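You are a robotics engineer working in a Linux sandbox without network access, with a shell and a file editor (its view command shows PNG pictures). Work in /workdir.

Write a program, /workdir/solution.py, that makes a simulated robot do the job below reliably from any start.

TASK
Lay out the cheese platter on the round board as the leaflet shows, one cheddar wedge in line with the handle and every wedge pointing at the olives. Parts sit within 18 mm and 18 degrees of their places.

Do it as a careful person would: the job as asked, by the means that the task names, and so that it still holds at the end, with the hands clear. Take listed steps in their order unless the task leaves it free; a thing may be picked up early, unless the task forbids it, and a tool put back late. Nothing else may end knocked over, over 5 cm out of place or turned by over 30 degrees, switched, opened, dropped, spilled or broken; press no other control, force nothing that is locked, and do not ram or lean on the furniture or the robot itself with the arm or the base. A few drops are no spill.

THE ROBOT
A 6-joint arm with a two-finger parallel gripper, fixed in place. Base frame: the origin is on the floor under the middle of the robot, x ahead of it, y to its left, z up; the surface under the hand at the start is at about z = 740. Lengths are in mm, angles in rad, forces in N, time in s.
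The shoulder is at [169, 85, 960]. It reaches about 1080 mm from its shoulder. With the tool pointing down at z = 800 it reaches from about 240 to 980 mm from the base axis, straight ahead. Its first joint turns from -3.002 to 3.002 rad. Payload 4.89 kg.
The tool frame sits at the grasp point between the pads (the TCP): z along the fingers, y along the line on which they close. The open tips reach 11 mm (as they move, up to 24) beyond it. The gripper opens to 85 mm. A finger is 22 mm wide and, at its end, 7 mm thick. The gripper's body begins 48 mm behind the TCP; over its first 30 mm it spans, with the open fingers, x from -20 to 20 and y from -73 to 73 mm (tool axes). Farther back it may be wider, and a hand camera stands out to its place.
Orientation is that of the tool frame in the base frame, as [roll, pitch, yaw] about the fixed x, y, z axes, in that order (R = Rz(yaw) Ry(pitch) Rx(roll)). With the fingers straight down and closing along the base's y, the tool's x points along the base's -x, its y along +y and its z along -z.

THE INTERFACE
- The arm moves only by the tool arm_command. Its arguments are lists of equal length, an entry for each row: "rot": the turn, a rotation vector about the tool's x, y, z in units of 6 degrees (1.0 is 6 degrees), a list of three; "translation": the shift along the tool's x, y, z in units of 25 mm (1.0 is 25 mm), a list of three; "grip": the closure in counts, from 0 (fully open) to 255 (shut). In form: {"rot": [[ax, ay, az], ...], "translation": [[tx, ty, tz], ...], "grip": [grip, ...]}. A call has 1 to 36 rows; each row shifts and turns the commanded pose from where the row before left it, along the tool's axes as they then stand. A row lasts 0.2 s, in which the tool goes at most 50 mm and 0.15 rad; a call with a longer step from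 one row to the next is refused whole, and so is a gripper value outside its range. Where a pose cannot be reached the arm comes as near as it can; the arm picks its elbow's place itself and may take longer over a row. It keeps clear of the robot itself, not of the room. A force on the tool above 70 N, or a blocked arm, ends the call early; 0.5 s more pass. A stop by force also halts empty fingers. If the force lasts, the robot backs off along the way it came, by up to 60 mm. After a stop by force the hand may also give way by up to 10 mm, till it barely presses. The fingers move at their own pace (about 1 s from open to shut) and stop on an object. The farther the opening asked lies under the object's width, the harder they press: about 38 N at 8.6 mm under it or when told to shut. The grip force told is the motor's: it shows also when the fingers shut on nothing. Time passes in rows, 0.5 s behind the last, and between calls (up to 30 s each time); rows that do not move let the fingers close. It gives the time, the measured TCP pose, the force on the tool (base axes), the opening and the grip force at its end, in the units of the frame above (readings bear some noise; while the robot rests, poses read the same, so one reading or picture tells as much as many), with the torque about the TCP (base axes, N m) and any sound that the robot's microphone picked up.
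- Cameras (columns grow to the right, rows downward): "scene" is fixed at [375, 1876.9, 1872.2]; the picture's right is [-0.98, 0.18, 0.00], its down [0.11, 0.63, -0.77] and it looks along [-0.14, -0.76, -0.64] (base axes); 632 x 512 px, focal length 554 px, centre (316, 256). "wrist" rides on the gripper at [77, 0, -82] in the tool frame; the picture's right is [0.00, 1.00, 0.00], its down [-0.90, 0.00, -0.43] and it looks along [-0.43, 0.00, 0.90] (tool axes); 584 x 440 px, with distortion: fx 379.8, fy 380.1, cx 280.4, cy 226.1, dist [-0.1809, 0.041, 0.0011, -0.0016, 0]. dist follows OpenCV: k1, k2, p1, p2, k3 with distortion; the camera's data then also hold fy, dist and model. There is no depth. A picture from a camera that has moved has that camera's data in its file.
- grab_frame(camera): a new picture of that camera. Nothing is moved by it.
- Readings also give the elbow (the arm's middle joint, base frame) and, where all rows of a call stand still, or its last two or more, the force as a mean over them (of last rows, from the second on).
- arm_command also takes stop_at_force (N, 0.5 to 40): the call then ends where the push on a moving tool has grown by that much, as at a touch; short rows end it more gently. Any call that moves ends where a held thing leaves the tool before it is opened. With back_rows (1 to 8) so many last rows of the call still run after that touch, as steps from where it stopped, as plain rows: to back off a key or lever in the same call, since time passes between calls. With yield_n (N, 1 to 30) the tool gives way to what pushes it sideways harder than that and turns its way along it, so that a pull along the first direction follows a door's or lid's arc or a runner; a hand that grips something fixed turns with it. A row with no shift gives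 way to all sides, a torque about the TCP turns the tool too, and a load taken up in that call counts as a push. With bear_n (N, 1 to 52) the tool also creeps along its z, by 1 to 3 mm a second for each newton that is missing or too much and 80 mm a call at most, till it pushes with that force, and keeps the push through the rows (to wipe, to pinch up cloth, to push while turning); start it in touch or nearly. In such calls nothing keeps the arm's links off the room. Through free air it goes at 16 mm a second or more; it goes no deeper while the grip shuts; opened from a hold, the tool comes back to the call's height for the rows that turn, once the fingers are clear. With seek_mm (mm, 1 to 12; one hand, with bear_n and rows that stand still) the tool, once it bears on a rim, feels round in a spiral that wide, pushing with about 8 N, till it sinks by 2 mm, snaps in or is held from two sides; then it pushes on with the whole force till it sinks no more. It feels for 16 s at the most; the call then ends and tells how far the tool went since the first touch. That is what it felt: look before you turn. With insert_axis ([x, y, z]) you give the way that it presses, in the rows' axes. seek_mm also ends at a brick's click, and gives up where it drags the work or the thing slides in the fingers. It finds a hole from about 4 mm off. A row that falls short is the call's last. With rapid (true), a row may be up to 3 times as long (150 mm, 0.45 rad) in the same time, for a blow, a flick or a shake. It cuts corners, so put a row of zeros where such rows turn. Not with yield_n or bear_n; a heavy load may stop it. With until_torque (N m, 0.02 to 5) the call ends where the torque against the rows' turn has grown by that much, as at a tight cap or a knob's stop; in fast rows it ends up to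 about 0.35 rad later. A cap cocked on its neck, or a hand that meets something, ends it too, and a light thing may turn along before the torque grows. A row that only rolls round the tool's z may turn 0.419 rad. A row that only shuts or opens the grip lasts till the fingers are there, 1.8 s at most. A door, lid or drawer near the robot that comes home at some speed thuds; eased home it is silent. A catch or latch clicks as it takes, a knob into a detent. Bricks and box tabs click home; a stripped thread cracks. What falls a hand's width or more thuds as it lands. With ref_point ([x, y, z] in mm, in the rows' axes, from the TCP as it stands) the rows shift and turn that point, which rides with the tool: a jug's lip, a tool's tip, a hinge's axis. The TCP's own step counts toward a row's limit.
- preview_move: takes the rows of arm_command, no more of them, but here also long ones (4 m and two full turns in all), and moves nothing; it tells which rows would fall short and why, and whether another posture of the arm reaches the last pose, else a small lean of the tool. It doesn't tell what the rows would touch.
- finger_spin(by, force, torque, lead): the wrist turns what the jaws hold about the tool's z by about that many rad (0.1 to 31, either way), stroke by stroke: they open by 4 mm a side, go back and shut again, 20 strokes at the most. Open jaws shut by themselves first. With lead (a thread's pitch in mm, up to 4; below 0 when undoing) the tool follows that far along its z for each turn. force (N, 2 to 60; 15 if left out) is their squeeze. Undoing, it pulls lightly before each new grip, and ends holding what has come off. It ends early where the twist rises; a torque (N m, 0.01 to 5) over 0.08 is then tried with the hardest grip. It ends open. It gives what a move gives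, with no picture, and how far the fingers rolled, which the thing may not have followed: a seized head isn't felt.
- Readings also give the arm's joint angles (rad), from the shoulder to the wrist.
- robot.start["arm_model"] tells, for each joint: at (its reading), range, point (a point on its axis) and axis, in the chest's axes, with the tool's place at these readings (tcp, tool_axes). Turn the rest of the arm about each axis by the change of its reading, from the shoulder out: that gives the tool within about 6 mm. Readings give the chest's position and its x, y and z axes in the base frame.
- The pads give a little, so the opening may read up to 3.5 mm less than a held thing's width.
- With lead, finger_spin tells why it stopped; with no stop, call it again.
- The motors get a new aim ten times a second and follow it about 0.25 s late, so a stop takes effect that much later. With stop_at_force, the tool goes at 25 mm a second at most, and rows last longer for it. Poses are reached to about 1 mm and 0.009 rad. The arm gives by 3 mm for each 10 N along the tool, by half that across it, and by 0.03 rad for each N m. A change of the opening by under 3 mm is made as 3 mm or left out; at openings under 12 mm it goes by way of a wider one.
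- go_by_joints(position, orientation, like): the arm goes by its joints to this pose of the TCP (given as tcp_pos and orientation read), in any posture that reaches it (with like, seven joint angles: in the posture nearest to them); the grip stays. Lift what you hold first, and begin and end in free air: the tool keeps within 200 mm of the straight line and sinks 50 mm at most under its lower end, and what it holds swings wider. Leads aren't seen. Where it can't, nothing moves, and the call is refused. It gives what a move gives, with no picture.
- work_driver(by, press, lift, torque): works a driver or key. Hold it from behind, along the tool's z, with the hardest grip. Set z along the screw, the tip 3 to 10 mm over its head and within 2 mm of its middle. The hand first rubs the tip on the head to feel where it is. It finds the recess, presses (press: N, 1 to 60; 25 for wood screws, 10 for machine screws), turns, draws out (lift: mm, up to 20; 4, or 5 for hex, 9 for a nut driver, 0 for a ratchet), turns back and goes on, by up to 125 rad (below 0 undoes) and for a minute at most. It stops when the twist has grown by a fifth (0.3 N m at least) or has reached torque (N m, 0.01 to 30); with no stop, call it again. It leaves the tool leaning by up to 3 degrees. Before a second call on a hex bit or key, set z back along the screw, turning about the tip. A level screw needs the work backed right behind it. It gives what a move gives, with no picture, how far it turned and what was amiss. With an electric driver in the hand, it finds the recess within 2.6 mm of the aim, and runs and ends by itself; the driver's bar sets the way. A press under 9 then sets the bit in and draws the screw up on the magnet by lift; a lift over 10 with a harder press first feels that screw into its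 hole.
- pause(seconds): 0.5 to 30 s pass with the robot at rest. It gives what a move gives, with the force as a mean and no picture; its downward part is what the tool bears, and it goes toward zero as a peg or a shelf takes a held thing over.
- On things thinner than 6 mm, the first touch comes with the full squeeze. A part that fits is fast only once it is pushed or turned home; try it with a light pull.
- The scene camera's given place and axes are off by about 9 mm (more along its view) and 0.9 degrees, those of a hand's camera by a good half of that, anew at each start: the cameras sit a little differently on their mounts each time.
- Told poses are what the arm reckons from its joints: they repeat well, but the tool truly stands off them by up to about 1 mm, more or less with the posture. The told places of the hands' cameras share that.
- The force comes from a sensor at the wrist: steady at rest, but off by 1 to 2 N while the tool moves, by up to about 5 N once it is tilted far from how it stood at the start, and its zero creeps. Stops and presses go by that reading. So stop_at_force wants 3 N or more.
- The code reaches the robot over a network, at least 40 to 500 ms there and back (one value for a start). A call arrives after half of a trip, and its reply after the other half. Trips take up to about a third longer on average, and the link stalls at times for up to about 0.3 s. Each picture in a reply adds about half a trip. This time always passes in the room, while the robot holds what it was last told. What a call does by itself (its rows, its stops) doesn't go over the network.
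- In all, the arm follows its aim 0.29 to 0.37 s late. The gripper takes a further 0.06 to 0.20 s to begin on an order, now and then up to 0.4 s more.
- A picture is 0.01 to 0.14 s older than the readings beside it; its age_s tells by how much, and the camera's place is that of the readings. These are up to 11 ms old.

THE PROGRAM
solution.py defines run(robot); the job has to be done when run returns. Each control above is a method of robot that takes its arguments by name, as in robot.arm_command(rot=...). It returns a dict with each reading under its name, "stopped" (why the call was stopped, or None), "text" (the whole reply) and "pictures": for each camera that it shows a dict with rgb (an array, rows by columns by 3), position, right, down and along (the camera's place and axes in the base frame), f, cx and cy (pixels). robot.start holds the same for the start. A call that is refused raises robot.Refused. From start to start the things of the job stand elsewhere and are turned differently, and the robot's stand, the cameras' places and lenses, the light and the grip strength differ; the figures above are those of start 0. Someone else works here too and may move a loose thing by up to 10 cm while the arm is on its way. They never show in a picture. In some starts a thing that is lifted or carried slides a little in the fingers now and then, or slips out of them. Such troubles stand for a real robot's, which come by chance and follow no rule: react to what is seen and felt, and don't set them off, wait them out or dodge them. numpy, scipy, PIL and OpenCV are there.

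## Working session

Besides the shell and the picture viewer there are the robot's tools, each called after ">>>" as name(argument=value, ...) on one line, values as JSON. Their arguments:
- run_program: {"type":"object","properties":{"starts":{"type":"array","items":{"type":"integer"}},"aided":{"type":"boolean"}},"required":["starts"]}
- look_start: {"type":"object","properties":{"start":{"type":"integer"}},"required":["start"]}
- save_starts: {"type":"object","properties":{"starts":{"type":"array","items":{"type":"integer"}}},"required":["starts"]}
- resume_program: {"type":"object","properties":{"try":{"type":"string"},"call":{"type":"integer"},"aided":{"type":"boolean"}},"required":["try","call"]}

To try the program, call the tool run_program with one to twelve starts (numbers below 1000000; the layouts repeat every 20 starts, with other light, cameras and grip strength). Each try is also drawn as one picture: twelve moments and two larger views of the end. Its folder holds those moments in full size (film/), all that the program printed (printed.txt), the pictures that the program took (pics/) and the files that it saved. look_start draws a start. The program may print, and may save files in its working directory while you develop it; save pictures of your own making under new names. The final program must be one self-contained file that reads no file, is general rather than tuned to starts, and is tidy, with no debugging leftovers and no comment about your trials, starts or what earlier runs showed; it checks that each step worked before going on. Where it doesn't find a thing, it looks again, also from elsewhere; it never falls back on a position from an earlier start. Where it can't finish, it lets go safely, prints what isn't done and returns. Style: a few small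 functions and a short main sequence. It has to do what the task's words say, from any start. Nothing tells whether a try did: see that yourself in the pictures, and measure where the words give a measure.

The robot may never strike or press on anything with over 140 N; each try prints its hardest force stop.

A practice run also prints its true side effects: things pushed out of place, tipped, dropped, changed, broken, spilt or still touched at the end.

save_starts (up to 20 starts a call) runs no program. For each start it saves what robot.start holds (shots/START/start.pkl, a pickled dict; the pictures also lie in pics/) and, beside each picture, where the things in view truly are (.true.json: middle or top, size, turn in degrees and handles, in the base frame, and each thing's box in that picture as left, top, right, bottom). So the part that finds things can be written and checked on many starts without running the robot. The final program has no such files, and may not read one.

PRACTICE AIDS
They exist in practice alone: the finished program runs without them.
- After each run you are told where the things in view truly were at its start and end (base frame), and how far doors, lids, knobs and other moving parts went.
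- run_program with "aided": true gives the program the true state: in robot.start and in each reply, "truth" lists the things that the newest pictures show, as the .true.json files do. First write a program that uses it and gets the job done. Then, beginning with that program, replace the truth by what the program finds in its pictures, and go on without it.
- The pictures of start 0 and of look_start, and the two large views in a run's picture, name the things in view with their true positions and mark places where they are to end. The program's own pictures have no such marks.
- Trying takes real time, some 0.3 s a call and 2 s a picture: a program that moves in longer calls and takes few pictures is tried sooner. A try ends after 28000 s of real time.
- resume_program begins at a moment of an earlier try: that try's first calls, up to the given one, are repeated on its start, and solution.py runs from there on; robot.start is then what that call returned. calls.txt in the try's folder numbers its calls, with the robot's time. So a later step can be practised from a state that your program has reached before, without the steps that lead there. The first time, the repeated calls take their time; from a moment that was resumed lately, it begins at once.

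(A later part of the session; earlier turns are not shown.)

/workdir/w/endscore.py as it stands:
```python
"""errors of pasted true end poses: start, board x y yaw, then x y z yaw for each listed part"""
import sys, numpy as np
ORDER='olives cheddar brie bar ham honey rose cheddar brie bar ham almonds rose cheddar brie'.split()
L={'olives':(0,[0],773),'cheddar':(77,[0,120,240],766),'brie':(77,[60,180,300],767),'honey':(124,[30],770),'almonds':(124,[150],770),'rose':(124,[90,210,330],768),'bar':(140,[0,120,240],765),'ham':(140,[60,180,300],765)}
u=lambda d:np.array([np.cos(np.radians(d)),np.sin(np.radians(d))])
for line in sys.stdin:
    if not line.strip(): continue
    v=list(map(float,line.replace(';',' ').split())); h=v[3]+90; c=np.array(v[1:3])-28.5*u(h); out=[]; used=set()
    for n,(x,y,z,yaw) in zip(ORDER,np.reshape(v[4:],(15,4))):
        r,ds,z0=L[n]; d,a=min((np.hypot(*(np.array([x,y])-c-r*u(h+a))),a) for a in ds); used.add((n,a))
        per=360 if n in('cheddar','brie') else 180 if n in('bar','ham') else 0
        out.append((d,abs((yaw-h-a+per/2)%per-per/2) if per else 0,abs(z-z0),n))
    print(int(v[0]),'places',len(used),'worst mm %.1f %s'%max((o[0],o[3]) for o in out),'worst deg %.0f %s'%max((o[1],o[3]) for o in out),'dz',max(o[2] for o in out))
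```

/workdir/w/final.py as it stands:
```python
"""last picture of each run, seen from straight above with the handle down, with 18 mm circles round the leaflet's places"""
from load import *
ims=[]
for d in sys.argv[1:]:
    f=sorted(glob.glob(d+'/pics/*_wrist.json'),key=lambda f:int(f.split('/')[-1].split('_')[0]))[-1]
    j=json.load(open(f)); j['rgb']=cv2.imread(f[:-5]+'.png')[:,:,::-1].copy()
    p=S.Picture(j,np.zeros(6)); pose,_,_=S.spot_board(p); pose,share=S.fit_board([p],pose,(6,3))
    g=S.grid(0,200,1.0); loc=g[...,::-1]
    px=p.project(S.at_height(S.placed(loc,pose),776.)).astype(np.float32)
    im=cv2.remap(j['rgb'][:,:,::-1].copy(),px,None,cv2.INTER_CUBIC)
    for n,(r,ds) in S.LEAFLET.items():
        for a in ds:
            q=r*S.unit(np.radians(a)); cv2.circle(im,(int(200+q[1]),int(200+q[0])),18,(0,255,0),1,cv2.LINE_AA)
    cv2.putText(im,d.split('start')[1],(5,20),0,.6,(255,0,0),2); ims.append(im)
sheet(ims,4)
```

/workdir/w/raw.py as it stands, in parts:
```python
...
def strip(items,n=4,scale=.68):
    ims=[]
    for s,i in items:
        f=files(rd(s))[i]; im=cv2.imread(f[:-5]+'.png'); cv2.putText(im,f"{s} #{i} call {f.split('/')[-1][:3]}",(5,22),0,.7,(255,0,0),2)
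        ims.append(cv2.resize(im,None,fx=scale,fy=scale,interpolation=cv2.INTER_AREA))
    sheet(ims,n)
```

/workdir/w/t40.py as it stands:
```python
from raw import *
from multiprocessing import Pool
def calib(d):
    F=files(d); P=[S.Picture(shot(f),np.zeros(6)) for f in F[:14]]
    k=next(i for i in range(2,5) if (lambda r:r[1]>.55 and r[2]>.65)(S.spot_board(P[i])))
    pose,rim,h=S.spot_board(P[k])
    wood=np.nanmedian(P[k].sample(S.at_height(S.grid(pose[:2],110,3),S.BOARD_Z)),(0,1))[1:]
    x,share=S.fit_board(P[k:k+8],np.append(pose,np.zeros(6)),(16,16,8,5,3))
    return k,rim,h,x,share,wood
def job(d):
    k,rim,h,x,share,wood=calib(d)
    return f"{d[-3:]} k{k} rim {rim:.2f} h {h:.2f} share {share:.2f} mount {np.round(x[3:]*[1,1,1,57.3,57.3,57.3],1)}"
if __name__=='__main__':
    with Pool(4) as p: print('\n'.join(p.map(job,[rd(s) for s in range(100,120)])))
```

>>> run_program(starts=[500000,501001,505005,507007,510010,513013,515015,516016,517017,518018], aided=false)

```text
start 500000: the program ran to its end; ended at 658 s after 295 calls; force stops 0; side effects: none; picture: runs/059_start500000/film.png
truly, at the start (base frame, mm): round board middle [664.0, -240.0, 748.0], turned -135.0 degrees; small olive bowl middle [488.0, -520.0, 761.0], turned -137.0 degrees; thick cheddar wedge middle [980.0, -3.0, 754.0], turned -52.0 degrees; thick brie wedge middle [920.0, 75.0, 755.0], turned -49.0 degrees; cranberry cheese bar middle [862.0, 150.0, 753.0], turned -137.0 degrees; ham roll middle [394.0, -310.0, 753.0], turned -140.0 degrees; honey pot middle [501.0, -425.0, 758.0], turned -137.0 degrees; salami rose middle [444.0, -364.0, 756.0], turned -137.0 degrees; thick cheddar wedge middle [922.0, -48.0, 754.0], turned -48.0 degrees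; thick brie wedge middle [862.0, 29.0, 755.0], turned -52.0 degrees; cranberry cheese bar middle [804.0, 105.0, 753.0], turned -141.0 degrees; ham roll middle [340.0, -360.0, 753.0], turned -137.0 degrees; almond pot middle [438.0, -466.0, 758.0], turned -137.0 degrees; salami rose middle [390.0, -415.0, 756.0], turned -87.0 degrees; thick cheddar wedge middle [863.0, -93.0, 754.0], turned -44.0 degrees; thick brie wedge middle [803.0, -16.0, 755.0], turned -55.0 degrees
truly, at the end (base frame, mm): round board middle [664.0, -240.0, 748.0], turned -135.0 degrees; small olive bowl middle [642.0, -221.0, 773.0], turned -107.0 degrees; thick cheddar wedge middle [572.0, -241.0, 766.0], turned -166.0 degrees; thick brie wedge middle [624.0, -295.0, 767.0], turned -106.0 degrees; cranberry cheese bar middle [743.0, -322.0, 765.0], turned -45.0 degrees; ham roll middle [544.0, -122.0, 765.0], turned -45.0 degrees; honey pot middle [763.0, -253.0, 770.0], turned -62.0 degrees; salami rose middle [520.0, -188.0, 768.0], turned -91.0 degrees; thick cheddar wedge middle [663.0, -149.0, 766.0], turned 74.0 degrees; thick brie wedge middle [590.0, -168.0, 767.0], turned 134.0 degrees; cranberry cheese bar middle [509.0, -258.0, 765.0], turned -165.0 degrees; ham roll middle [608.0, -356.0, 765.0], turned -105.0 degrees; almond pot middle [610.0, -103.0, 770.0], turned -47.0 degrees; salami rose middle [673.0, -342.0, 768.0], turned -27.0 degrees; thick cheddar wedge middle [699.0, -275.0, 766.0], turned -46.0 degrees; thick brie wedge middle [716.0, -202.0, 767.0], turned 14.0 degrees
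The platter is laid out.

start 501001: the program ran to its end; ended at 641 s after 320 calls; force stops 0; side effects: none; picture: runs/059_start501001/film.png
truly, at the start (base frame, mm): round board middle [700.0, -134.0, 748.0], turned -135.0 degrees; small olive bowl middle [534.0, -416.0, 761.0], turned -138.0 degrees; thick cheddar wedge middle [1014.0, 98.0, 754.0], turned -51.0 degrees; thick brie wedge middle [952.0, 174.0, 755.0], turned -48.0 degrees; cranberry cheese bar middle [892.0, 248.0, 753.0], turned -136.0 degrees; ham roll middle [445.0, -204.0, 753.0], turned -141.0 degrees; honey pot middle [549.0, -321.0, 758.0], turned -138.0 degrees; salami rose middle [494.0, -259.0, 756.0], turned -138.0 degrees; thick cheddar wedge middle [956.0, 51.0, 754.0], turned -47.0 degrees; thick brie wedge middle [895.0, 127.0, 755.0], turned -51.0 degrees; cranberry cheese bar middle [835.0, 201.0, 753.0], turned -140.0 degrees; ham roll middle [390.0, -253.0, 753.0], turned -138.0 degrees; almond pot middle [486.0, -361.0, 758.0], turned -138.0 degrees; salami rose middle [439.0, -308.0, 756.0], turned -88.0 degrees; thick cheddar wedge middle [899.0, 5.0, 754.0], turned -43.0 degrees; thick brie wedge middle [837.0, 81.0, 755.0], turned -54.0 degrees
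truly, at the end (base frame, mm): round board middle [700.0, -134.0, 748.0], turned -135.0 degrees; small olive bowl middle [679.0, -113.0, 773.0], turned -109.0 degrees; thick cheddar wedge middle [603.0, -133.0, 766.0], turned -163.0 degrees; thick brie wedge middle [658.0, -188.0, 767.0], turned -105.0 degrees; cranberry cheese bar middle [544.0, -150.0, 765.0], turned -165.0 degrees; ham roll middle [579.0, -14.0, 765.0], turned 135.0 degrees; honey pot middle [798.0, -145.0, 770.0], turned 131.0 degrees; salami rose middle [709.0, -234.0, 768.0], turned -93.0 degrees; thick cheddar wedge middle [698.0, -37.0, 766.0], turned 73.0 degrees; thick brie wedge middle [624.0, -58.0, 767.0], turned 135.0 degrees; cranberry cheese bar middle [778.0, -214.0, 765.0], turned 135.0 degrees; ham roll middle [642.0, -250.0, 765.0], turned -105.0 degrees; almond pot middle [647.0, 6.0, 770.0], turned -48.0 degrees; salami rose middle [558.0, -82.0, 768.0], turned -134.0 degrees; thick cheddar wedge middle [735.0, -170.0, 766.0], turned -45.0 degrees; thick brie wedge middle [754.0, -94.0, 767.0], turned 14.0 degrees
The platter is laid out.

start 505005: the program ran to its end; ended at 608 s after 304 calls; force stops 0; side effects: none; picture: runs/059_start505005/film.png
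truly, at the start (base frame, mm): round board middle [664.0, -240.0, 748.0], turned -135.0 degrees; small olive bowl middle [484.0, -521.0, 761.0], turned -136.0 degrees; thick cheddar wedge middle [991.0, -13.0, 754.0], turned -54.0 degrees; thick brie wedge middle [933.0, 67.0, 755.0], turned -51.0 degrees; cranberry cheese bar middle [878.0, 144.0, 753.0], turned -139.0 degrees; ham roll middle [384.0, -313.0, 753.0], turned -139.0 degrees; honey pot middle [494.0, -425.0, 758.0], turned -136.0 degrees; salami rose middle [436.0, -366.0, 756.0], turned -136.0 degrees; thick cheddar wedge middle [931.0, -56.0, 754.0], turned -50.0 degrees; thick brie wedge middle [873.0, 24.0, 755.0], turned -54.0 degrees; cranberry cheese bar middle [818.0, 101.0, 753.0], turned -143.0 degrees; ham roll middle [331.0, -365.0, 753.0], turned -136.0 degrees; almond pot middle [433.0, -469.0, 758.0], turned -136.0 degrees; salami rose middle [383.0, -418.0, 756.0], turned -86.0 degrees; thick cheddar wedge middle [871.0, -99.0, 754.0], turned -46.0 degrees; thick brie wedge middle [813.0, -20.0, 755.0], turned -57.0 degrees
truly, at the end (base frame, mm): round board middle [664.0, -240.0, 748.0], turned -135.0 degrees; small olive bowl middle [643.0, -221.0, 773.0], turned -106.0 degrees; thick cheddar wedge middle [570.0, -241.0, 766.0], turned -165.0 degrees; thick brie wedge middle [621.0, -299.0, 767.0], turned -97.0 degrees; cranberry cheese bar middle [743.0, -320.0, 765.0], turned -45.0 degrees; ham roll middle [544.0, -121.0, 765.0], turned -45.0 degrees; honey pot middle [762.0, -253.0, 770.0], turned -61.0 degrees; salami rose middle [522.0, -189.0, 768.0], turned -90.0 degrees; thick cheddar wedge middle [664.0, -147.0, 766.0], turned 75.0 degrees; thick brie wedge middle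 [589.0, -166.0, 767.0], turned 134.0 degrees; cranberry cheese bar middle [509.0, -257.0, 765.0], turned -165.0 degrees; ham roll middle [608.0, -356.0, 765.0], turned -105.0 degrees; almond pot middle [610.0, -101.0, 770.0], turned -45.0 degrees; salami rose middle [675.0, -341.0, 768.0], turned -25.0 degrees; thick cheddar wedge middle [699.0, -275.0, 766.0], turned -44.0 degrees; thick brie wedge middle [716.0, -200.0, 767.0], turned 15.0 degrees
The platter is laid out.

start 507007: the program ran to its end; ended at 635 s after 303 calls; force stops 0; side effects: none; picture: runs/059_start507007/film.png
truly, at the start (base frame, mm): round board middle [664.0, -169.0, 748.0], turned -135.0 degrees; small olive bowl middle [487.0, -462.0, 761.0], turned -135.0 degrees; thick cheddar wedge middle [993.0, 68.0, 754.0], turned -51.0 degrees; thick brie wedge middle [931.0, 144.0, 755.0], turned -48.0 degrees; cranberry cheese bar middle [871.0, 218.0, 753.0], turned -136.0 degrees; ham roll middle [387.0, -255.0, 753.0], turned -138.0 degrees; honey pot middle [497.0, -367.0, 758.0], turned -135.0 degrees; salami rose middle [439.0, -308.0, 756.0], turned -135.0 degrees; thick cheddar wedge middle [936.0, 22.0, 754.0], turned -47.0 degrees; thick brie wedge middle [874.0, 97.0, 755.0], turned -51.0 degrees; cranberry cheese bar middle [814.0, 171.0, 753.0], turned -140.0 degrees; ham roll middle [334.0, -307.0, 753.0], turned -135.0 degrees; almond pot middle [436.0, -410.0, 758.0], turned -135.0 degrees; salami rose middle [386.0, -360.0, 756.0], turned -85.0 degrees; thick cheddar wedge middle [879.0, -25.0, 754.0], turned -43.0 degrees; thick brie wedge middle [817.0, 51.0, 755.0], turned -54.0 degrees
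truly, at the end (base frame, mm): round board middle [664.0, -169.0, 748.0], turned -135.0 degrees; small olive bowl middle [645.0, -148.0, 773.0], turned -106.0 degrees; thick cheddar wedge middle [569.0, -167.0, 766.0], turned -165.0 degrees; thick brie wedge middle [624.0, -222.0, 767.0], turned -105.0 degrees; cranberry cheese bar middle [680.0, -13.0, 765.0], turned -105.0 degrees; ham roll middle [607.0, -283.0, 765.0], turned -105.0 degrees; honey pot middle [764.0, -180.0, 770.0], turned -151.0 degrees; salami rose middle [676.0, -267.0, 768.0], turned -75.0 degrees; thick cheddar wedge middle [665.0, -70.0, 766.0], turned 75.0 degrees; thick brie wedge middle [589.0, -91.0, 767.0], turned 135.0 degrees; cranberry cheese bar middle [510.0, -184.0, 765.0], turned -165.0 degrees; ham roll middle [547.0, -50.0, 765.0], turned -45.0 degrees; almond pot middle [614.0, -27.0, 770.0], turned -45.0 degrees; salami rose middle [525.0, -116.0, 768.0], turned -115.0 degrees; thick cheddar wedge middle [700.0, -203.0, 766.0], turned -46.0 degrees; thick brie wedge middle [719.0, -127.0, 767.0], turned 16.0 degrees
The platter is laid out.

start 510010: the program ran to its end; ended at 649 s after 307 calls; force stops 0; side effects: none; picture: runs/059_start510010/film.png
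truly, at the start (base frame, mm): round board middle [700.0, -205.0, 748.0], turned -135.0 degrees; small olive bowl middle [520.0, -477.0, 761.0], turned -125.0 degrees; thick cheddar wedge middle [1022.0, 60.0, 754.0], turned -39.0 degrees; thick brie wedge middle [946.0, 122.0, 755.0], turned -36.0 degrees; cranberry cheese bar middle [872.0, 182.0, 753.0], turned -124.0 degrees; ham roll middle [385.0, -291.0, 753.0], turned -128.0 degrees; honey pot middle [513.0, -382.0, 758.0], turned -125.0 degrees; salami rose middle [445.0, -334.0, 756.0], turned -125.0 degrees; thick cheddar wedge middle [975.0, 3.0, 754.0], turned -35.0 degrees; thick brie wedge middle [899.0, 64.0, 755.0], turned -39.0 degrees; cranberry cheese bar middle [826.0, 124.0, 753.0], turned -128.0 degrees; ham roll middle [342.0, -351.0, 753.0], turned -125.0 degrees; almond pot middle [460.0, -435.0, 758.0], turned -125.0 degrees; salami rose middle [402.0, -394.0, 756.0], turned -75.0 degrees; thick cheddar wedge middle [929.0, -55.0, 754.0], turned -31.0 degrees; thick brie wedge middle [853.0, 7.0, 755.0], turned -42.0 degrees
truly, at the end (base frame, mm): round board middle [700.0, -205.0, 748.0], turned -135.0 degrees; small olive bowl middle [680.0, -184.0, 773.0], turned -95.0 degrees; thick cheddar wedge middle [604.0, -205.0, 766.0], turned -165.0 degrees; thick brie wedge middle [627.0, -130.0, 767.0], turned 135.0 degrees; cranberry cheese bar middle [717.0, -48.0, 765.0], turned 75.0 degrees; ham roll middle [583.0, -86.0, 765.0], turned -45.0 degrees; honey pot middle [800.0, -217.0, 770.0], turned -139.0 degrees; salami rose middle [561.0, -152.0, 768.0], turned -81.0 degrees; thick cheddar wedge middle [702.0, -105.0, 766.0], turned 75.0 degrees; thick brie wedge middle [661.0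, -260.0, 767.0], turned -105.0 degrees; cranberry cheese bar middle [779.0, -283.0, 765.0], turned -45.0 degrees; ham roll middle [643.0, -321.0, 765.0], turned -105.0 degrees; almond pot middle [648.0, -65.0, 770.0], turned -48.0 degrees; salami rose middle [711.0, -305.0, 768.0], turned -15.0 degrees; thick cheddar wedge middle [734.0, -239.0, 766.0], turned -43.0 degrees; thick brie wedge middle [755.0, -164.0, 767.0], turned 16.0 degrees
The platter is laid out.

start 513013: the program ran to its end; ended at 571 s after 291 calls; force stops 0; side effects: none; picture: runs/059_start513013/film.png
truly, at the start (base frame, mm): round board middle [594.0, -169.0, 748.0], turned -135.0 degrees; small olive bowl middle [398.0, -448.0, 761.0], turned -133.0 degrees; thick cheddar wedge middle [915.0, 92.0, 754.0], turned -42.0 degrees; thick brie wedge middle [842.0, 158.0, 755.0], turned -39.0 degrees; cranberry cheese bar middle [772.0, 222.0, 753.0], turned -127.0 degrees; ham roll middle [290.0, -244.0, 753.0], turned -136.0 degrees; honey pot middle [404.0, -352.0, 758.0], turned -133.0 degrees; salami rose middle [344.0, -295.0, 756.0], turned -133.0 degrees; thick cheddar wedge middle [865.0, 37.0, 754.0], turned -38.0 degrees; thick brie wedge middle [792.0, 103.0, 755.0], turned -42.0 degrees; cranberry cheese bar middle [722.0, 167.0, 753.0], turned -131.0 degrees; ham roll middle [239.0, -298.0, 753.0], turned -133.0 degrees; almond pot middle [345.0, -398.0, 758.0], turned -133.0 degrees; salami rose middle [293.0, -349.0, 756.0], turned -83.0 degrees; thick cheddar wedge middle [815.0, -18.0, 754.0], turned -34.0 degrees; thick brie wedge middle [743.0, 48.0, 755.0], turned -45.0 degrees
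truly, at the end (base frame, mm): round board middle [594.0, -169.0, 748.0], turned -135.0 degrees; small olive bowl middle [572.0, -150.0, 773.0], turned -104.0 degrees; thick cheddar wedge middle [496.0, -170.0, 766.0], turned -166.0 degrees; thick brie wedge middle [516.0, -94.0, 767.0], turned 134.0 degrees; cranberry cheese bar middle [437.0, -186.0, 765.0], turned -165.0 degrees; ham roll middle [472.0, -50.0, 765.0], turned -45.0 degrees; honey pot middle [691.0, -181.0, 770.0], turned -58.0 degrees; salami rose middle [452.0, -118.0, 768.0], turned -179.0 degrees; thick cheddar wedge middle [592.0, -73.0, 766.0], turned 76.0 degrees; thick brie wedge middle [551.0, -226.0, 767.0], turned -106.0 degrees; cranberry cheese bar middle [672.0, -247.0, 765.0], turned -45.0 degrees; ham roll middle [535.0, -284.0, 765.0], turned -105.0 degrees; almond pot middle [540.0, -30.0, 770.0], turned -58.0 degrees; salami rose middle [605.0, -268.0, 768.0], turned -9.0 degrees; thick cheddar wedge middle [628.0, -205.0, 766.0], turned -45.0 degrees; thick brie wedge middle [648.0, -129.0, 767.0], turned 14.0 degrees
The platter is laid out.

start 515015: the program ran to its end; ended at 623 s after 296 calls; force stops 0; side effects: none; picture: runs/059_start515015/film.png
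truly, at the start (base frame, mm): round board middle [664.0, -169.0, 748.0], turned -135.0 degrees; small olive bowl middle [464.0, -469.0, 761.0], turned -143.0 degrees; thick cheddar wedge middle [986.0, 67.0, 754.0], turned -48.0 degrees; thick brie wedge middle [921.0, 140.0, 755.0], turned -45.0 degrees; cranberry cheese bar middle [858.0, 211.0, 753.0], turned -133.0 degrees; ham roll middle [393.0, -250.0, 753.0], turned -146.0 degrees; honey pot middle [487.0, -376.0, 758.0], turned -143.0 degrees; salami rose middle [437.0, -310.0, 756.0], turned -143.0 degrees; thick cheddar wedge middle [931.0, 18.0, 754.0], turned -44.0 degrees; thick brie wedge middle [866.0, 91.0, 755.0], turned -48.0 degrees; cranberry cheese bar middle [803.0, 162.0, 753.0], turned -137.0 degrees; ham roll middle [334.0, -294.0, 753.0], turned -143.0 degrees; almond pot middle [420.0, -411.0, 758.0], turned -143.0 degrees; salami rose middle [378.0, -354.0, 756.0], turned -93.0 degrees; thick cheddar wedge middle [875.0, -31.0, 754.0], turned -40.0 degrees; thick brie wedge middle [810.0, 42.0, 755.0], turned -51.0 degrees
truly, at the end (base frame, mm): round board middle [664.0, -169.0, 748.0], turned -135.0 degrees; small olive bowl middle [643.0, -150.0, 773.0], turned -112.0 degrees; thick cheddar wedge middle [567.0, -169.0, 766.0], turned -165.0 degrees; thick brie wedge middle [623.0, -225.0, 767.0], turned -106.0 degrees; cranberry cheese bar middle [508.0, -186.0, 765.0], turned -165.0 degrees; ham roll middle [544.0, -52.0, 765.0], turned 135.0 degrees; honey pot middle [763.0, -182.0, 770.0], turned -142.0 degrees; salami rose middle [674.0, -270.0, 768.0], turned -83.0 degrees; thick cheddar wedge middle [664.0, -74.0, 766.0], turned 75.0 degrees; thick brie wedge middle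 [588.0, -96.0, 767.0], turned 134.0 degrees; cranberry cheese bar middle [741.0, -249.0, 765.0], turned -45.0 degrees; ham roll middle [607.0, -283.0, 765.0], turned -105.0 degrees; almond pot middle [610.0, -31.0, 770.0], turned -55.0 degrees; salami rose middle [523.0, -118.0, 768.0], turned -139.0 degrees; thick cheddar wedge middle [698.0, -206.0, 766.0], turned -45.0 degrees; thick brie wedge middle [718.0, -130.0, 767.0], turned 14.0 degrees
The platter is laid out.

start 516016: the program ran to its end; ended at 598 s after 291 calls; force stops 0; side effects: none; picture: runs/059_start516016/film.png
truly, at the start (base frame, mm): round board middle [594.0, -240.0, 748.0], turned -135.0 degrees; small olive bowl middle [399.0, -532.0, 761.0], turned -142.0 degrees; thick cheddar wedge middle [903.0, -1.0, 754.0], turned -43.0 degrees; thick brie wedge middle [831.0, 65.0, 755.0], turned -40.0 degrees; cranberry cheese bar middle [761.0, 129.0, 753.0], turned -128.0 degrees; ham roll middle [322.0, -315.0, 753.0], turned -145.0 degrees; honey pot middle [420.0, -438.0, 758.0], turned -142.0 degrees; salami rose middle [368.0, -373.0, 756.0], turned -142.0 degrees; thick cheddar wedge middle [853.0, -56.0, 754.0], turned -39.0 degrees; thick brie wedge middle [781.0, 11.0, 755.0], turned -43.0 degrees; cranberry cheese bar middle [711.0, 75.0, 753.0], turned -132.0 degrees; ham roll middle [264.0, -361.0, 753.0], turned -142.0 degrees; almond pot middle [354.0, -475.0, 758.0], turned -142.0 degrees; salami rose middle [310.0, -419.0, 756.0], turned -92.0 degrees; thick cheddar wedge middle [803.0, -110.0, 754.0], turned -35.0 degrees; thick brie wedge middle [731.0, -44.0, 755.0], turned -46.0 degrees
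truly, at the end (base frame, mm): round board middle [594.0, -240.0, 748.0], turned -135.0 degrees; small olive bowl middle [574.0, -220.0, 773.0], turned -96.0 degrees; thick cheddar wedge middle [493.0, -240.0, 766.0], turned -165.0 degrees; thick brie wedge middle [516.0, -162.0, 767.0], turned 134.0 degrees; cranberry cheese bar middle [437.0, -255.0, 765.0], turned -165.0 degrees; ham roll middle [474.0, -119.0, 765.0], turned -45.0 degrees; honey pot middle [692.0, -251.0, 770.0], turned -139.0 degrees; salami rose middle [453.0, -188.0, 768.0], turned -172.0 degrees; thick cheddar wedge middle [593.0, -144.0, 766.0], turned 76.0 degrees; thick brie wedge middle [552.0, -295.0, 767.0], turned -105.0 degrees; cranberry cheese bar middle [609.0, -85.0, 765.0], turned -105.0 degrees; ham roll middle [536.0, -355.0, 765.0], turned -105.0 degrees; almond pot middle [542.0, -99.0, 770.0], turned -37.0 degrees; salami rose middle [606.0, -339.0, 768.0], turned -16.0 degrees; thick cheddar wedge middle [629.0, -275.0, 766.0], turned -45.0 degrees; thick brie wedge middle [647.0, -199.0, 767.0], turned 14.0 degrees
The platter is laid out.

start 517017: the program ran to its end; ended at 588 s after 303 calls; force stops 0; side effects: none; picture: runs/059_start517017/film.png
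truly, at the start (base frame, mm): round board middle [629.0, -205.0, 748.0], turned -135.0 degrees; small olive bowl middle [460.0, -471.0, 761.0], turned -130.0 degrees; thick cheddar wedge middle [946.0, 63.0, 754.0], turned -37.0 degrees; thick brie wedge middle [868.0, 121.0, 755.0], turned -34.0 degrees; cranberry cheese bar middle [792.0, 178.0, 753.0], turned -122.0 degrees; ham roll middle [341.0, -273.0, 753.0], turned -133.0 degrees; honey pot middle [461.0, -375.0, 758.0], turned -130.0 degrees; salami rose middle [397.0, -321.0, 756.0], turned -130.0 degrees; thick cheddar wedge middle [902.0, 4.0, 754.0], turned -33.0 degrees; thick brie wedge middle [824.0, 62.0, 755.0], turned -37.0 degrees; cranberry cheese bar middle [748.0, 119.0, 753.0], turned -126.0 degrees; ham roll middle [293.0, -330.0, 753.0], turned -130.0 degrees; almond pot middle [404.0, -423.0, 758.0], turned -130.0 degrees; salami rose middle [350.0, -378.0, 756.0], turned -80.0 degrees; thick cheddar wedge middle [858.0, -56.0, 754.0], turned -29.0 degrees; thick brie wedge middle [779.0, 3.0, 755.0], turned -40.0 degrees
truly, at the end (base frame, mm): round board middle [629.0, -205.0, 748.0], turned -135.0 degrees; small olive bowl middle [607.0, -186.0, 773.0], turned -100.0 degrees; thick cheddar wedge middle [533.0, -207.0, 766.0], turned -166.0 degrees; thick brie wedge middle [554.0, -132.0, 767.0], turned 134.0 degrees; cranberry cheese bar middle [706.0, -287.0, 765.0], turned -45.0 degrees; ham roll middle [509.0, -89.0, 765.0], turned -44.0 degrees; honey pot middle [726.0, -218.0, 770.0], turned -55.0 degrees; salami rose middle [487.0, -155.0, 768.0], turned -86.0 degrees; thick cheddar wedge middle [630.0, -105.0, 766.0], turned 75.0 degrees; thick brie wedge middle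 [589.0, -259.0, 767.0], turned -106.0 degrees; cranberry cheese bar middle [473.0, -222.0, 765.0], turned -165.0 degrees; ham roll middle [572.0, -321.0, 765.0], turned -105.0 degrees; almond pot middle [574.0, -69.0, 770.0], turned -41.0 degrees; salami rose middle [638.0, -308.0, 768.0], turned 9.0 degrees; thick cheddar wedge middle [662.0, -240.0, 766.0], turned -46.0 degrees; thick brie wedge middle [682.0, -168.0, 767.0], turned 15.0 degrees
The platter is laid out.

start 518018: the program ran to its end; ended at 582 s after 307 calls; force stops 0; side effects: none; picture: runs/059_start518018/film.png
truly, at the start (base frame, mm): round board middle [700.0, -134.0, 748.0], turned -135.0 degrees; small olive bowl middle [510.0, -429.0, 761.0], turned -140.0 degrees; thick cheddar wedge middle [1012.0, 95.0, 754.0], turned -48.0 degrees; thick brie wedge middle [947.0, 169.0, 755.0], turned -45.0 degrees; cranberry cheese bar middle [884.0, 240.0, 753.0], turned -133.0 degrees; ham roll middle [429.0, -214.0, 753.0], turned -143.0 degrees; honey pot middle [529.0, -335.0, 758.0], turned -140.0 degrees; salami rose middle [476.0, -271.0, 756.0], turned -140.0 degrees; thick cheddar wedge middle [957.0, 46.0, 754.0], turned -44.0 degrees; thick brie wedge middle [892.0, 120.0, 755.0], turned -48.0 degrees; cranberry cheese bar middle [829.0, 191.0, 753.0], turned -137.0 degrees; ham roll middle [372.0, -261.0, 753.0], turned -140.0 degrees; almond pot middle [464.0, -373.0, 758.0], turned -140.0 degrees; salami rose middle [419.0, -318.0, 756.0], turned -90.0 degrees; thick cheddar wedge middle [901.0, -3.0, 754.0], turned -40.0 degrees; thick brie wedge middle [836.0, 70.0, 755.0], turned -51.0 degrees
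truly, at the end (base frame, mm): round board middle [700.0, -134.0, 748.0], turned -135.0 degrees; small olive bowl middle [678.0, -115.0, 773.0], turned -109.0 degrees; thick cheddar wedge middle [603.0, -136.0, 766.0], turned -165.0 degrees; thick brie wedge middle [661.0, -188.0, 767.0], turned -105.0 degrees; cranberry cheese bar middle [546.0, -152.0, 765.0], turned -165.0 degrees; ham roll middle [580.0, -17.0, 765.0], turned 135.0 degrees; honey pot middle [798.0, -148.0, 770.0], turned -139.0 degrees; salami rose middle [710.0, -236.0, 768.0], turned -97.0 degrees; thick cheddar wedge middle [699.0, -43.0, 766.0], turned 75.0 degrees; thick brie wedge middle [625.0, -61.0, 767.0], turned 134.0 degrees; cranberry cheese bar middle [778.0, -216.0, 765.0], turned -45.0 degrees; ham roll middle [643.0, -251.0, 765.0], turned -105.0 degrees; almond pot middle [646.0, 3.0, 770.0], turned -51.0 degrees; salami rose middle [557.0, -83.0, 768.0], turned -46.0 degrees; thick cheddar wedge middle [734.0, -169.0, 766.0], turned -46.0 degrees; thick brie wedge middle [750.0, -96.0, 767.0], turned 15.0 degrees
The platter is laid out.
```

```bash
cd /workdir && export OMP_NUM_THREADS=1 OPENBLAS_NUM_THREADS=1 && ls runs/058_start511011 && cat w/raw.py | head -30 && cat w/looks.py
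```

```text
calls.txt
film
film.png
pics
printed.txt
solution.py
from load import *
def files(d): return sorted(glob.glob(d+'/pics/*_wrist.json'),key=lambda f:int(f.split('/')[-1].split('_')[0]))
def shot(f):
    j=json.load(open(f)); j['rgb']=cv2.imread(f[:-5]+'.png')[:,:,::-1].copy(); return j
def rd(s): return sorted(glob.glob(f'runs/*_start{s}'))[-1]
def strip(items,n=4,scale=.68):
    ims=[]
    for s,i in items:
        f=files(rd(s))[i]; im=cv2.imread(f[:-5]+'.png'); cv2.putText(im,f"{s} #{i} call {f.split('/')[-1][:3]}",(5,22),0,.7,(255,0,0),2)
        ims.append(cv2.resize(im,None,fx=scale,fy=scale,interpolation=cv2.INTER_AREA))
    sheet(ims,n)
"""sequence of looks of a run: H high (board/survey), a hover 65, b hover 38"""
from load import *
for d in sys.argv[1:]:
    F=sorted(glob.glob(d+'/pics/*_wrist.json'),key=lambda f:int(f.split('/')[-1].split('_')[0]))
    out=[]
    for i,f in enumerate(F[13:],13):
        j=json.load(open(f)); z=j['position'][2]
        out.append((f' {i}' if z<1000 and (not out or out[-1] in 'HS') else '')+('H' if z>1150 else 'S' if z>=1000 else 'v'))
    s=''.join(out).split()
    print(d.split("start")[1],len(s),[x for x in s if x.lstrip('0123456789')!='vvH'])
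```

```bash
cd /workdir && export OMP_NUM_THREADS=1 OPENBLAS_NUM_THREADS=1 && python w/endscore.py <<'EOF'
500000 664 -240 -135;642 -221 773 -107;572 -241 766 -166;624 -295 767 -106;743 -322 765 -45;544 -122 765 -45;763 -253 770 -62;520 -188 768 -91;663 -149 766 74;590 -168 767 134;509 -258 765 -165;608 -356 765 -105;610 -103 770 -47;673 -342 768 -27;699 -275 766 -46;716 -202 767 14
501001 700 -134 -135;679 -113 773 -109;603 -133 766 -163;658 -188 767 -105;544 -150 765 -165;579 -14 765 135;798 -145 770 131;709 -234 768 -93;698 -37 766 73;624 -58 767 135;778 -214 765 135;642 -250 765 -105;647 6 770 -48;558 -82 768 -134;735 -170 766 -45;754 -94 767 14
505005 664 -240 -135;643 -221 773 -106;570 -241 766 -165;621 -299 767 -97;743 -320 765 -45;544 -121 765 -45;762 -253 770 -61;522 -189 768 -90;664 -147 766 75;589 -166 767 134;509 -257 765 -165;608 -356 765 -105;610 -101 770 -45;675 -341 768 -25;699 -275 766 -44;716 -200 767 15
507007 664 -169 -135;645 -148 773 -106;569 -167 766 -165;624 -222 767 -105;680 -13 765 -105;607 -283 765 -105;764 -180 770 -151;676 -267 768 -75;665 -70 766 75;589 -91 767 135;510 -184 765 -165;547 -50 765 -45;614 -27 770 -45;525 -116 768 -115;700 -203 766 -46;719 -127 767 16
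510010 700 -205 -135;680 -184 773 -95;604 -205 766 -165;627 -130 767 135;717 -48 765 75;583 -86 765 -45;800 -217 770 -139;561 -152 768 -81;702 -105 766 75;661 -260 767 -105;779 -283 765 -45;643 -321 765 -105;648 -65 770 -48;711 -305 768 -15;734 -239 766 -43;755 -164 767 16
513013 594 -169 -135;572 -150 773 -104;496 -170 766 -166;516 -94 767 134;437 -186 765 -165;472 -50 765 -45;691 -181 770 -58;452 -118 768 -179;592 -73 766 76;551 -226 767 -106;672 -247 765 -45;535 -284 765 -105;540 -30 770 -58;605 -268 768 -9;628 -205 766 -45;648 -129 767 14
515015 664 -169 -135;643 -150 773 -112;567 -169 766 -165;623 -225 767 -106;508 -186 765 -165;544 -52 765 135;763 -182 770 -142;674 -270 768 -83;664 -74 766 75;588 -96 767 134;741 -249 765 -45;607 -283 765 -105;610 -31 770 -55;523 -118 768 -139;698 -206 766 -45;718 -130 767 14
516016 594 -240 -135;574 -220 773 -96;493 -240 766 -165;516 -162 767 134;437 -255 765 -165;474 -119 765 -45;692 -251 770 -139;453 -188 768 -172;593 -144 766 76;552 -295 767 -105;609 -85 765 -105;536 -355 765 -105;542 -99 770 -37;606 -339 768 -16;629 -275 766 -45;647 -199 767 14
517017 629 -205 -135;607 -186 773 -100;533 -207 766 -166;554 -132 767 134;706 -287 765 -45;509 -89 765 -44;726 -218 770 -55;487 -155 768 -86;630 -105 766 75;589 -259 767 -106;473 -222 765 -165;572 -321 765 -105;574 -69 770 -41;638 -308 768 9;662 -240 766 -46;682 -168 767 15
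518018 700 -134 -135;678 -115 773 -109;603 -136 766 -165;661 -188 767 -105;546 -152 765 -165;580 -17 765 135;798 -148 770 -139;710 -236 768 -97;699 -43 766 75;625 -61 767 134;778 -216 765 -45;643 -251 765 -105;646 3 770 -51;557 -83 768 -46;734 -169 766 -46;750 -96 767 15
EOF
python w/final.py runs/059_*; python w/looks.py runs/059_*
```

```text
500000 places 15 worst mm 4.1 rose worst deg 1 cheddar dz 0.0
501001 places 15 worst mm 3.0 cheddar worst deg 2 cheddar dz 0.0
505005 places 15 worst mm 5.6 brie worst deg 8 brie dz 0.0
507007 places 15 worst mm 4.6 cheddar worst deg 1 cheddar dz 0.0
510010 places 15 worst mm 5.9 cheddar worst deg 2 cheddar dz 0.0
513013 places 15 worst mm 4.0 brie worst deg 1 cheddar dz 0.0
515015 places 15 worst mm 2.7 cheddar worst deg 1 brie dz 0.0
516016 places 15 worst mm 6.5 cheddar worst deg 1 cheddar dz 0.0
517017 places 15 worst mm 5.6 cheddar worst deg 1 ham dz 0.0
518018 places 15 worst mm 4.7 brie worst deg 1 cheddar dz 0.0
500000 19 ['13vH', '33vvvvH']
501001 21 ['13vH', '18vvHS', '22vvHS']
505005 20 ['13vH', '30vvHS']
507007 20 ['SSSSHS']
510010 20 ['13vH', '15vvvSSHSSS']
513013 19 ['13vH']
515015 19 ['13vH', '60vvvvH']
516016 19 ['13vH']
517017 20 ['13vH', '24vSSSSHS']
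518018 20 ['13vH', '30vvvSSHSS']
```

View /workdir/w/a.png

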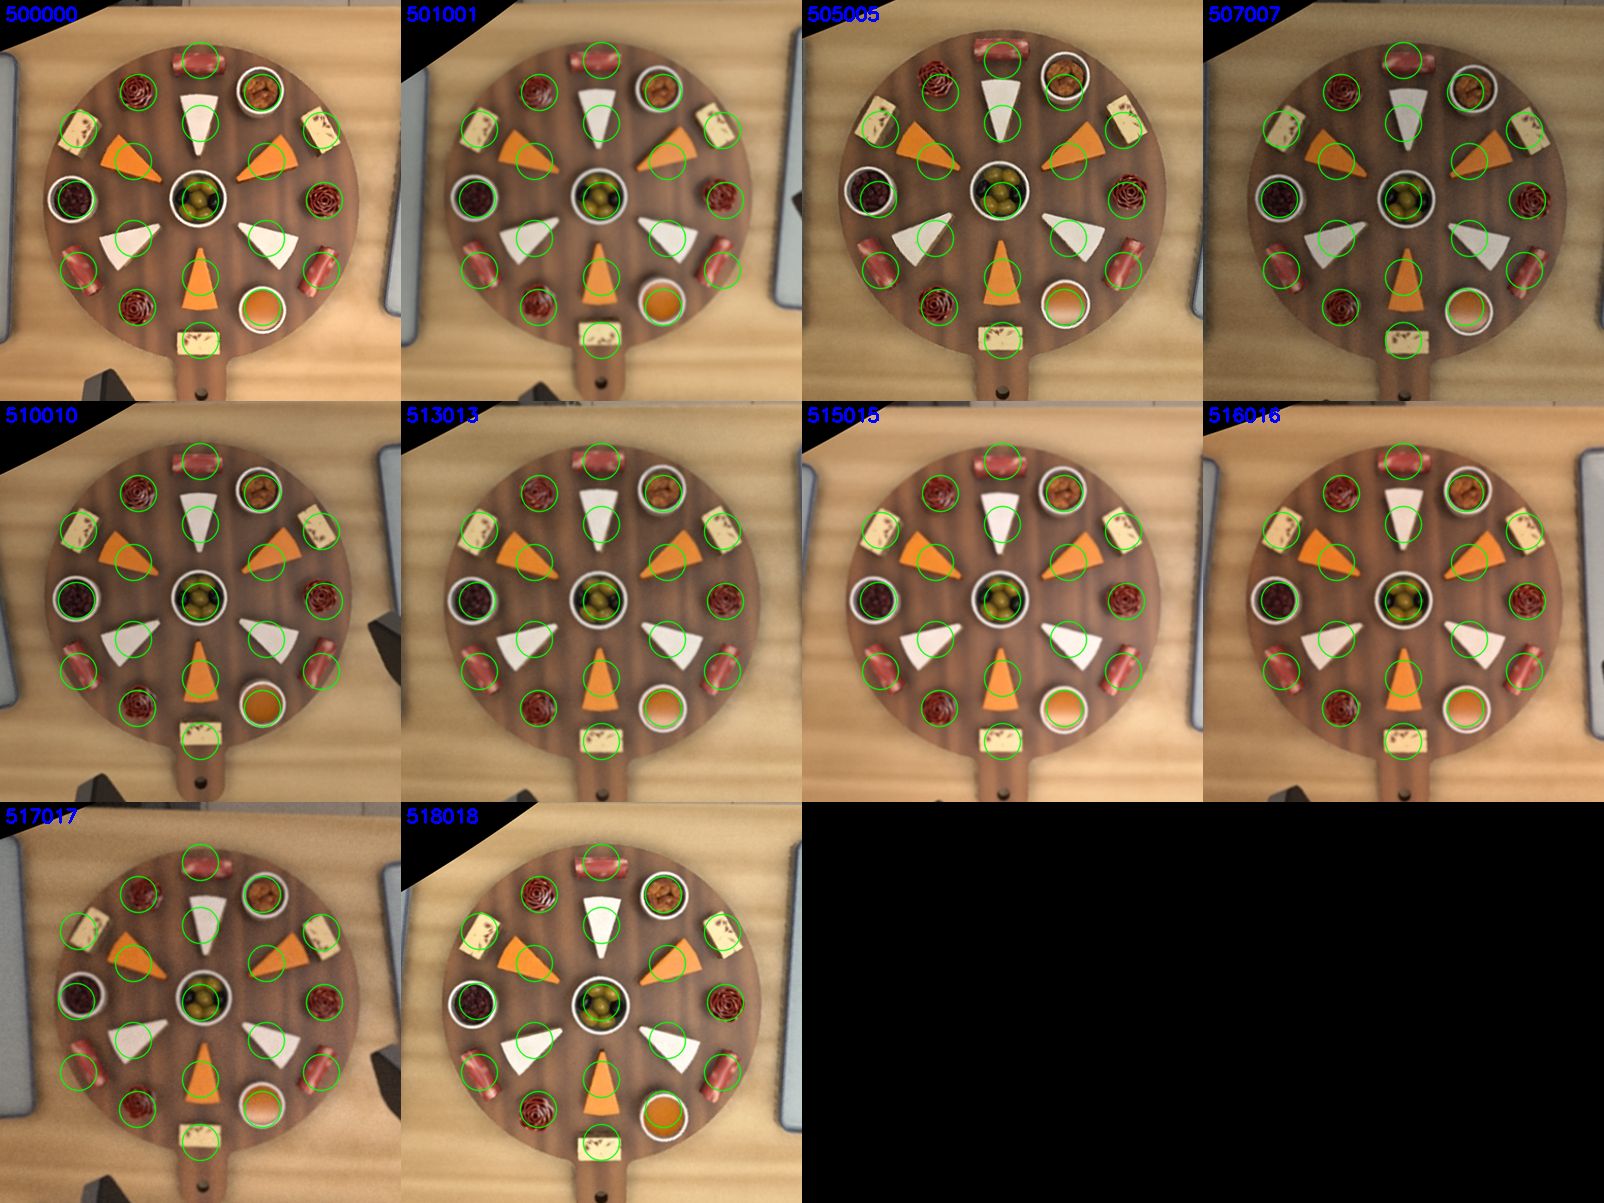

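```bash
cd /workdir && export OMP_NUM_THREADS=1 OPENBLAS_NUM_THREADS=1 && nproc && (for s in 500000 501001 505005 507007 510010 513013 515015 516016 517017 518018; do (timeout 550 python w/replay.py $s > /tmp/rp_$s.txt 2>&1 &) ; done; sleep 5; while pgrep -f w/replay.py >/dev/null; do sleep 3; done; cat /tmp/rp_5*.txt)
```

```text
1
500000
The platter is laid out.
501001
parts ways at 21
505005
parts ways at 33
507007
  16 view_sides [ 488. -460.] 4
  16 approach lost olives [ 488. -460.]
  17 check_board {'olives': -1}
  18 survey [ 433. -565.] 0 {}
The platter is laid out.
510010
  19 view_sides [930. -53.] 4
  19 approach lost cheddar [930. -53.]
  20 check_board {'cheddar': -1}
  21 survey [ 887. -143.] 0 {'brie': 1}
  22 survey [ 887. -143.] -1.3 {'brie': 1}
  23 survey [ 887. -143.] 1.3 {}
The platter is laid out.
513013
The platter is laid out.
515015
The platter is laid out.
516016
The platter is laid out.
517017
  28 view_sides [779.   1.] 4
  28 approach lost brie [779.   1.]
  29 check_board {'brie': -1}
  30 survey [ 766. -117.] 0 {}
The platter is laid out.
518018
  34 view_sides [948. 167.] 3
  34 approach lost brie [948. 167.]
  35 check_board {'brie': -1}
  36 survey [883.  90.] 0 {'brie': -1}
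parts ways at 37
```

```bash
cd /workdir && export OMP_NUM_THREADS=1 OPENBLAS_NUM_THREADS=1 && cat > /tmp/s.py <<'EOF'
import sys; sys.path.insert(0,'/workdir/w')
from raw import *
strip([(501001,i) for i in (18,19,20,21,22,23,24,25,26,27)]+[(505005,i) for i in (30,31,32,33,34,35)],n=4,scale=.66)
EOF
python /tmp/s.py; ls runs/059_start501001/pics | grep wrist.png | sed -n 17,30p | tr '\n' ' '; echo; sed -n 40,95p runs/059_start501001/calls.txt | cut -c1-170
```

```text
052_wrist.png 065_wrist.png 068_wrist.png 070_wrist.png 081_wrist.png 084_wrist.png 087_wrist.png 089_wrist.png 100_wrist.png 103_wrist.png 106_wrist.png 108_wrist.png 120_wrist.png 123_wrist.png 
40 75.7 s arm_command
41 75.8 s grab_frame
42 76.9 s arm_command
43 79.6 s arm_command
44 81.6 s arm_command
45 82.9 s arm_command
46 85.7 s arm_command
47 87.6 s arm_command
48 89.5 s arm_command
49 90.9 s arm_command
50 93.4 s arm_command
51 93.6 s grab_frame
52 98.6 s arm_command
53 98.8 s grab_frame
54 99.9 s arm_command
55 100.0 s grab_frame
56 101.1 s arm_command
57 103.9 s arm_command
58 105.8 s arm_command
59 107.2 s arm_command
60 107.8 s arm_command
61 109.8 s arm_command
62 110.9 s arm_command
63 114.0 s arm_command
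64 114.2 s grab_frame
65 121.9 s arm_command
66 122.0 s grab_frame
67 130.3 s arm_command
68 130.5 s grab_frame
69 131.6 s arm_command
70 131.7 s grab_frame
71 132.8 s arm_command
72 135.6 s arm_command
73 137.5 s arm_command
74 138.9 s arm_command
75 139.6 s arm_command
76 141.5 s arm_command
77 142.7 s arm_command
78 145.6 s arm_command
79 145.8 s grab_frame
80 154.1 s arm_command
81 154.3 s grab_frame
82 163.0 s arm_command
83 163.2 s grab_frame
84 165.1 s arm_command
85 165.3 s grab_frame
86 166.4 s arm_command
87 169.2 s arm_command
88 171.1 s arm_command
89 172.5 s arm_command
90 177.2 s arm_command
91 179.2 s arm_command
92 180.9 s arm_command
93 182.2 s arm_command
94 185.4 s arm_command
95 185.6 s grab_frame
```

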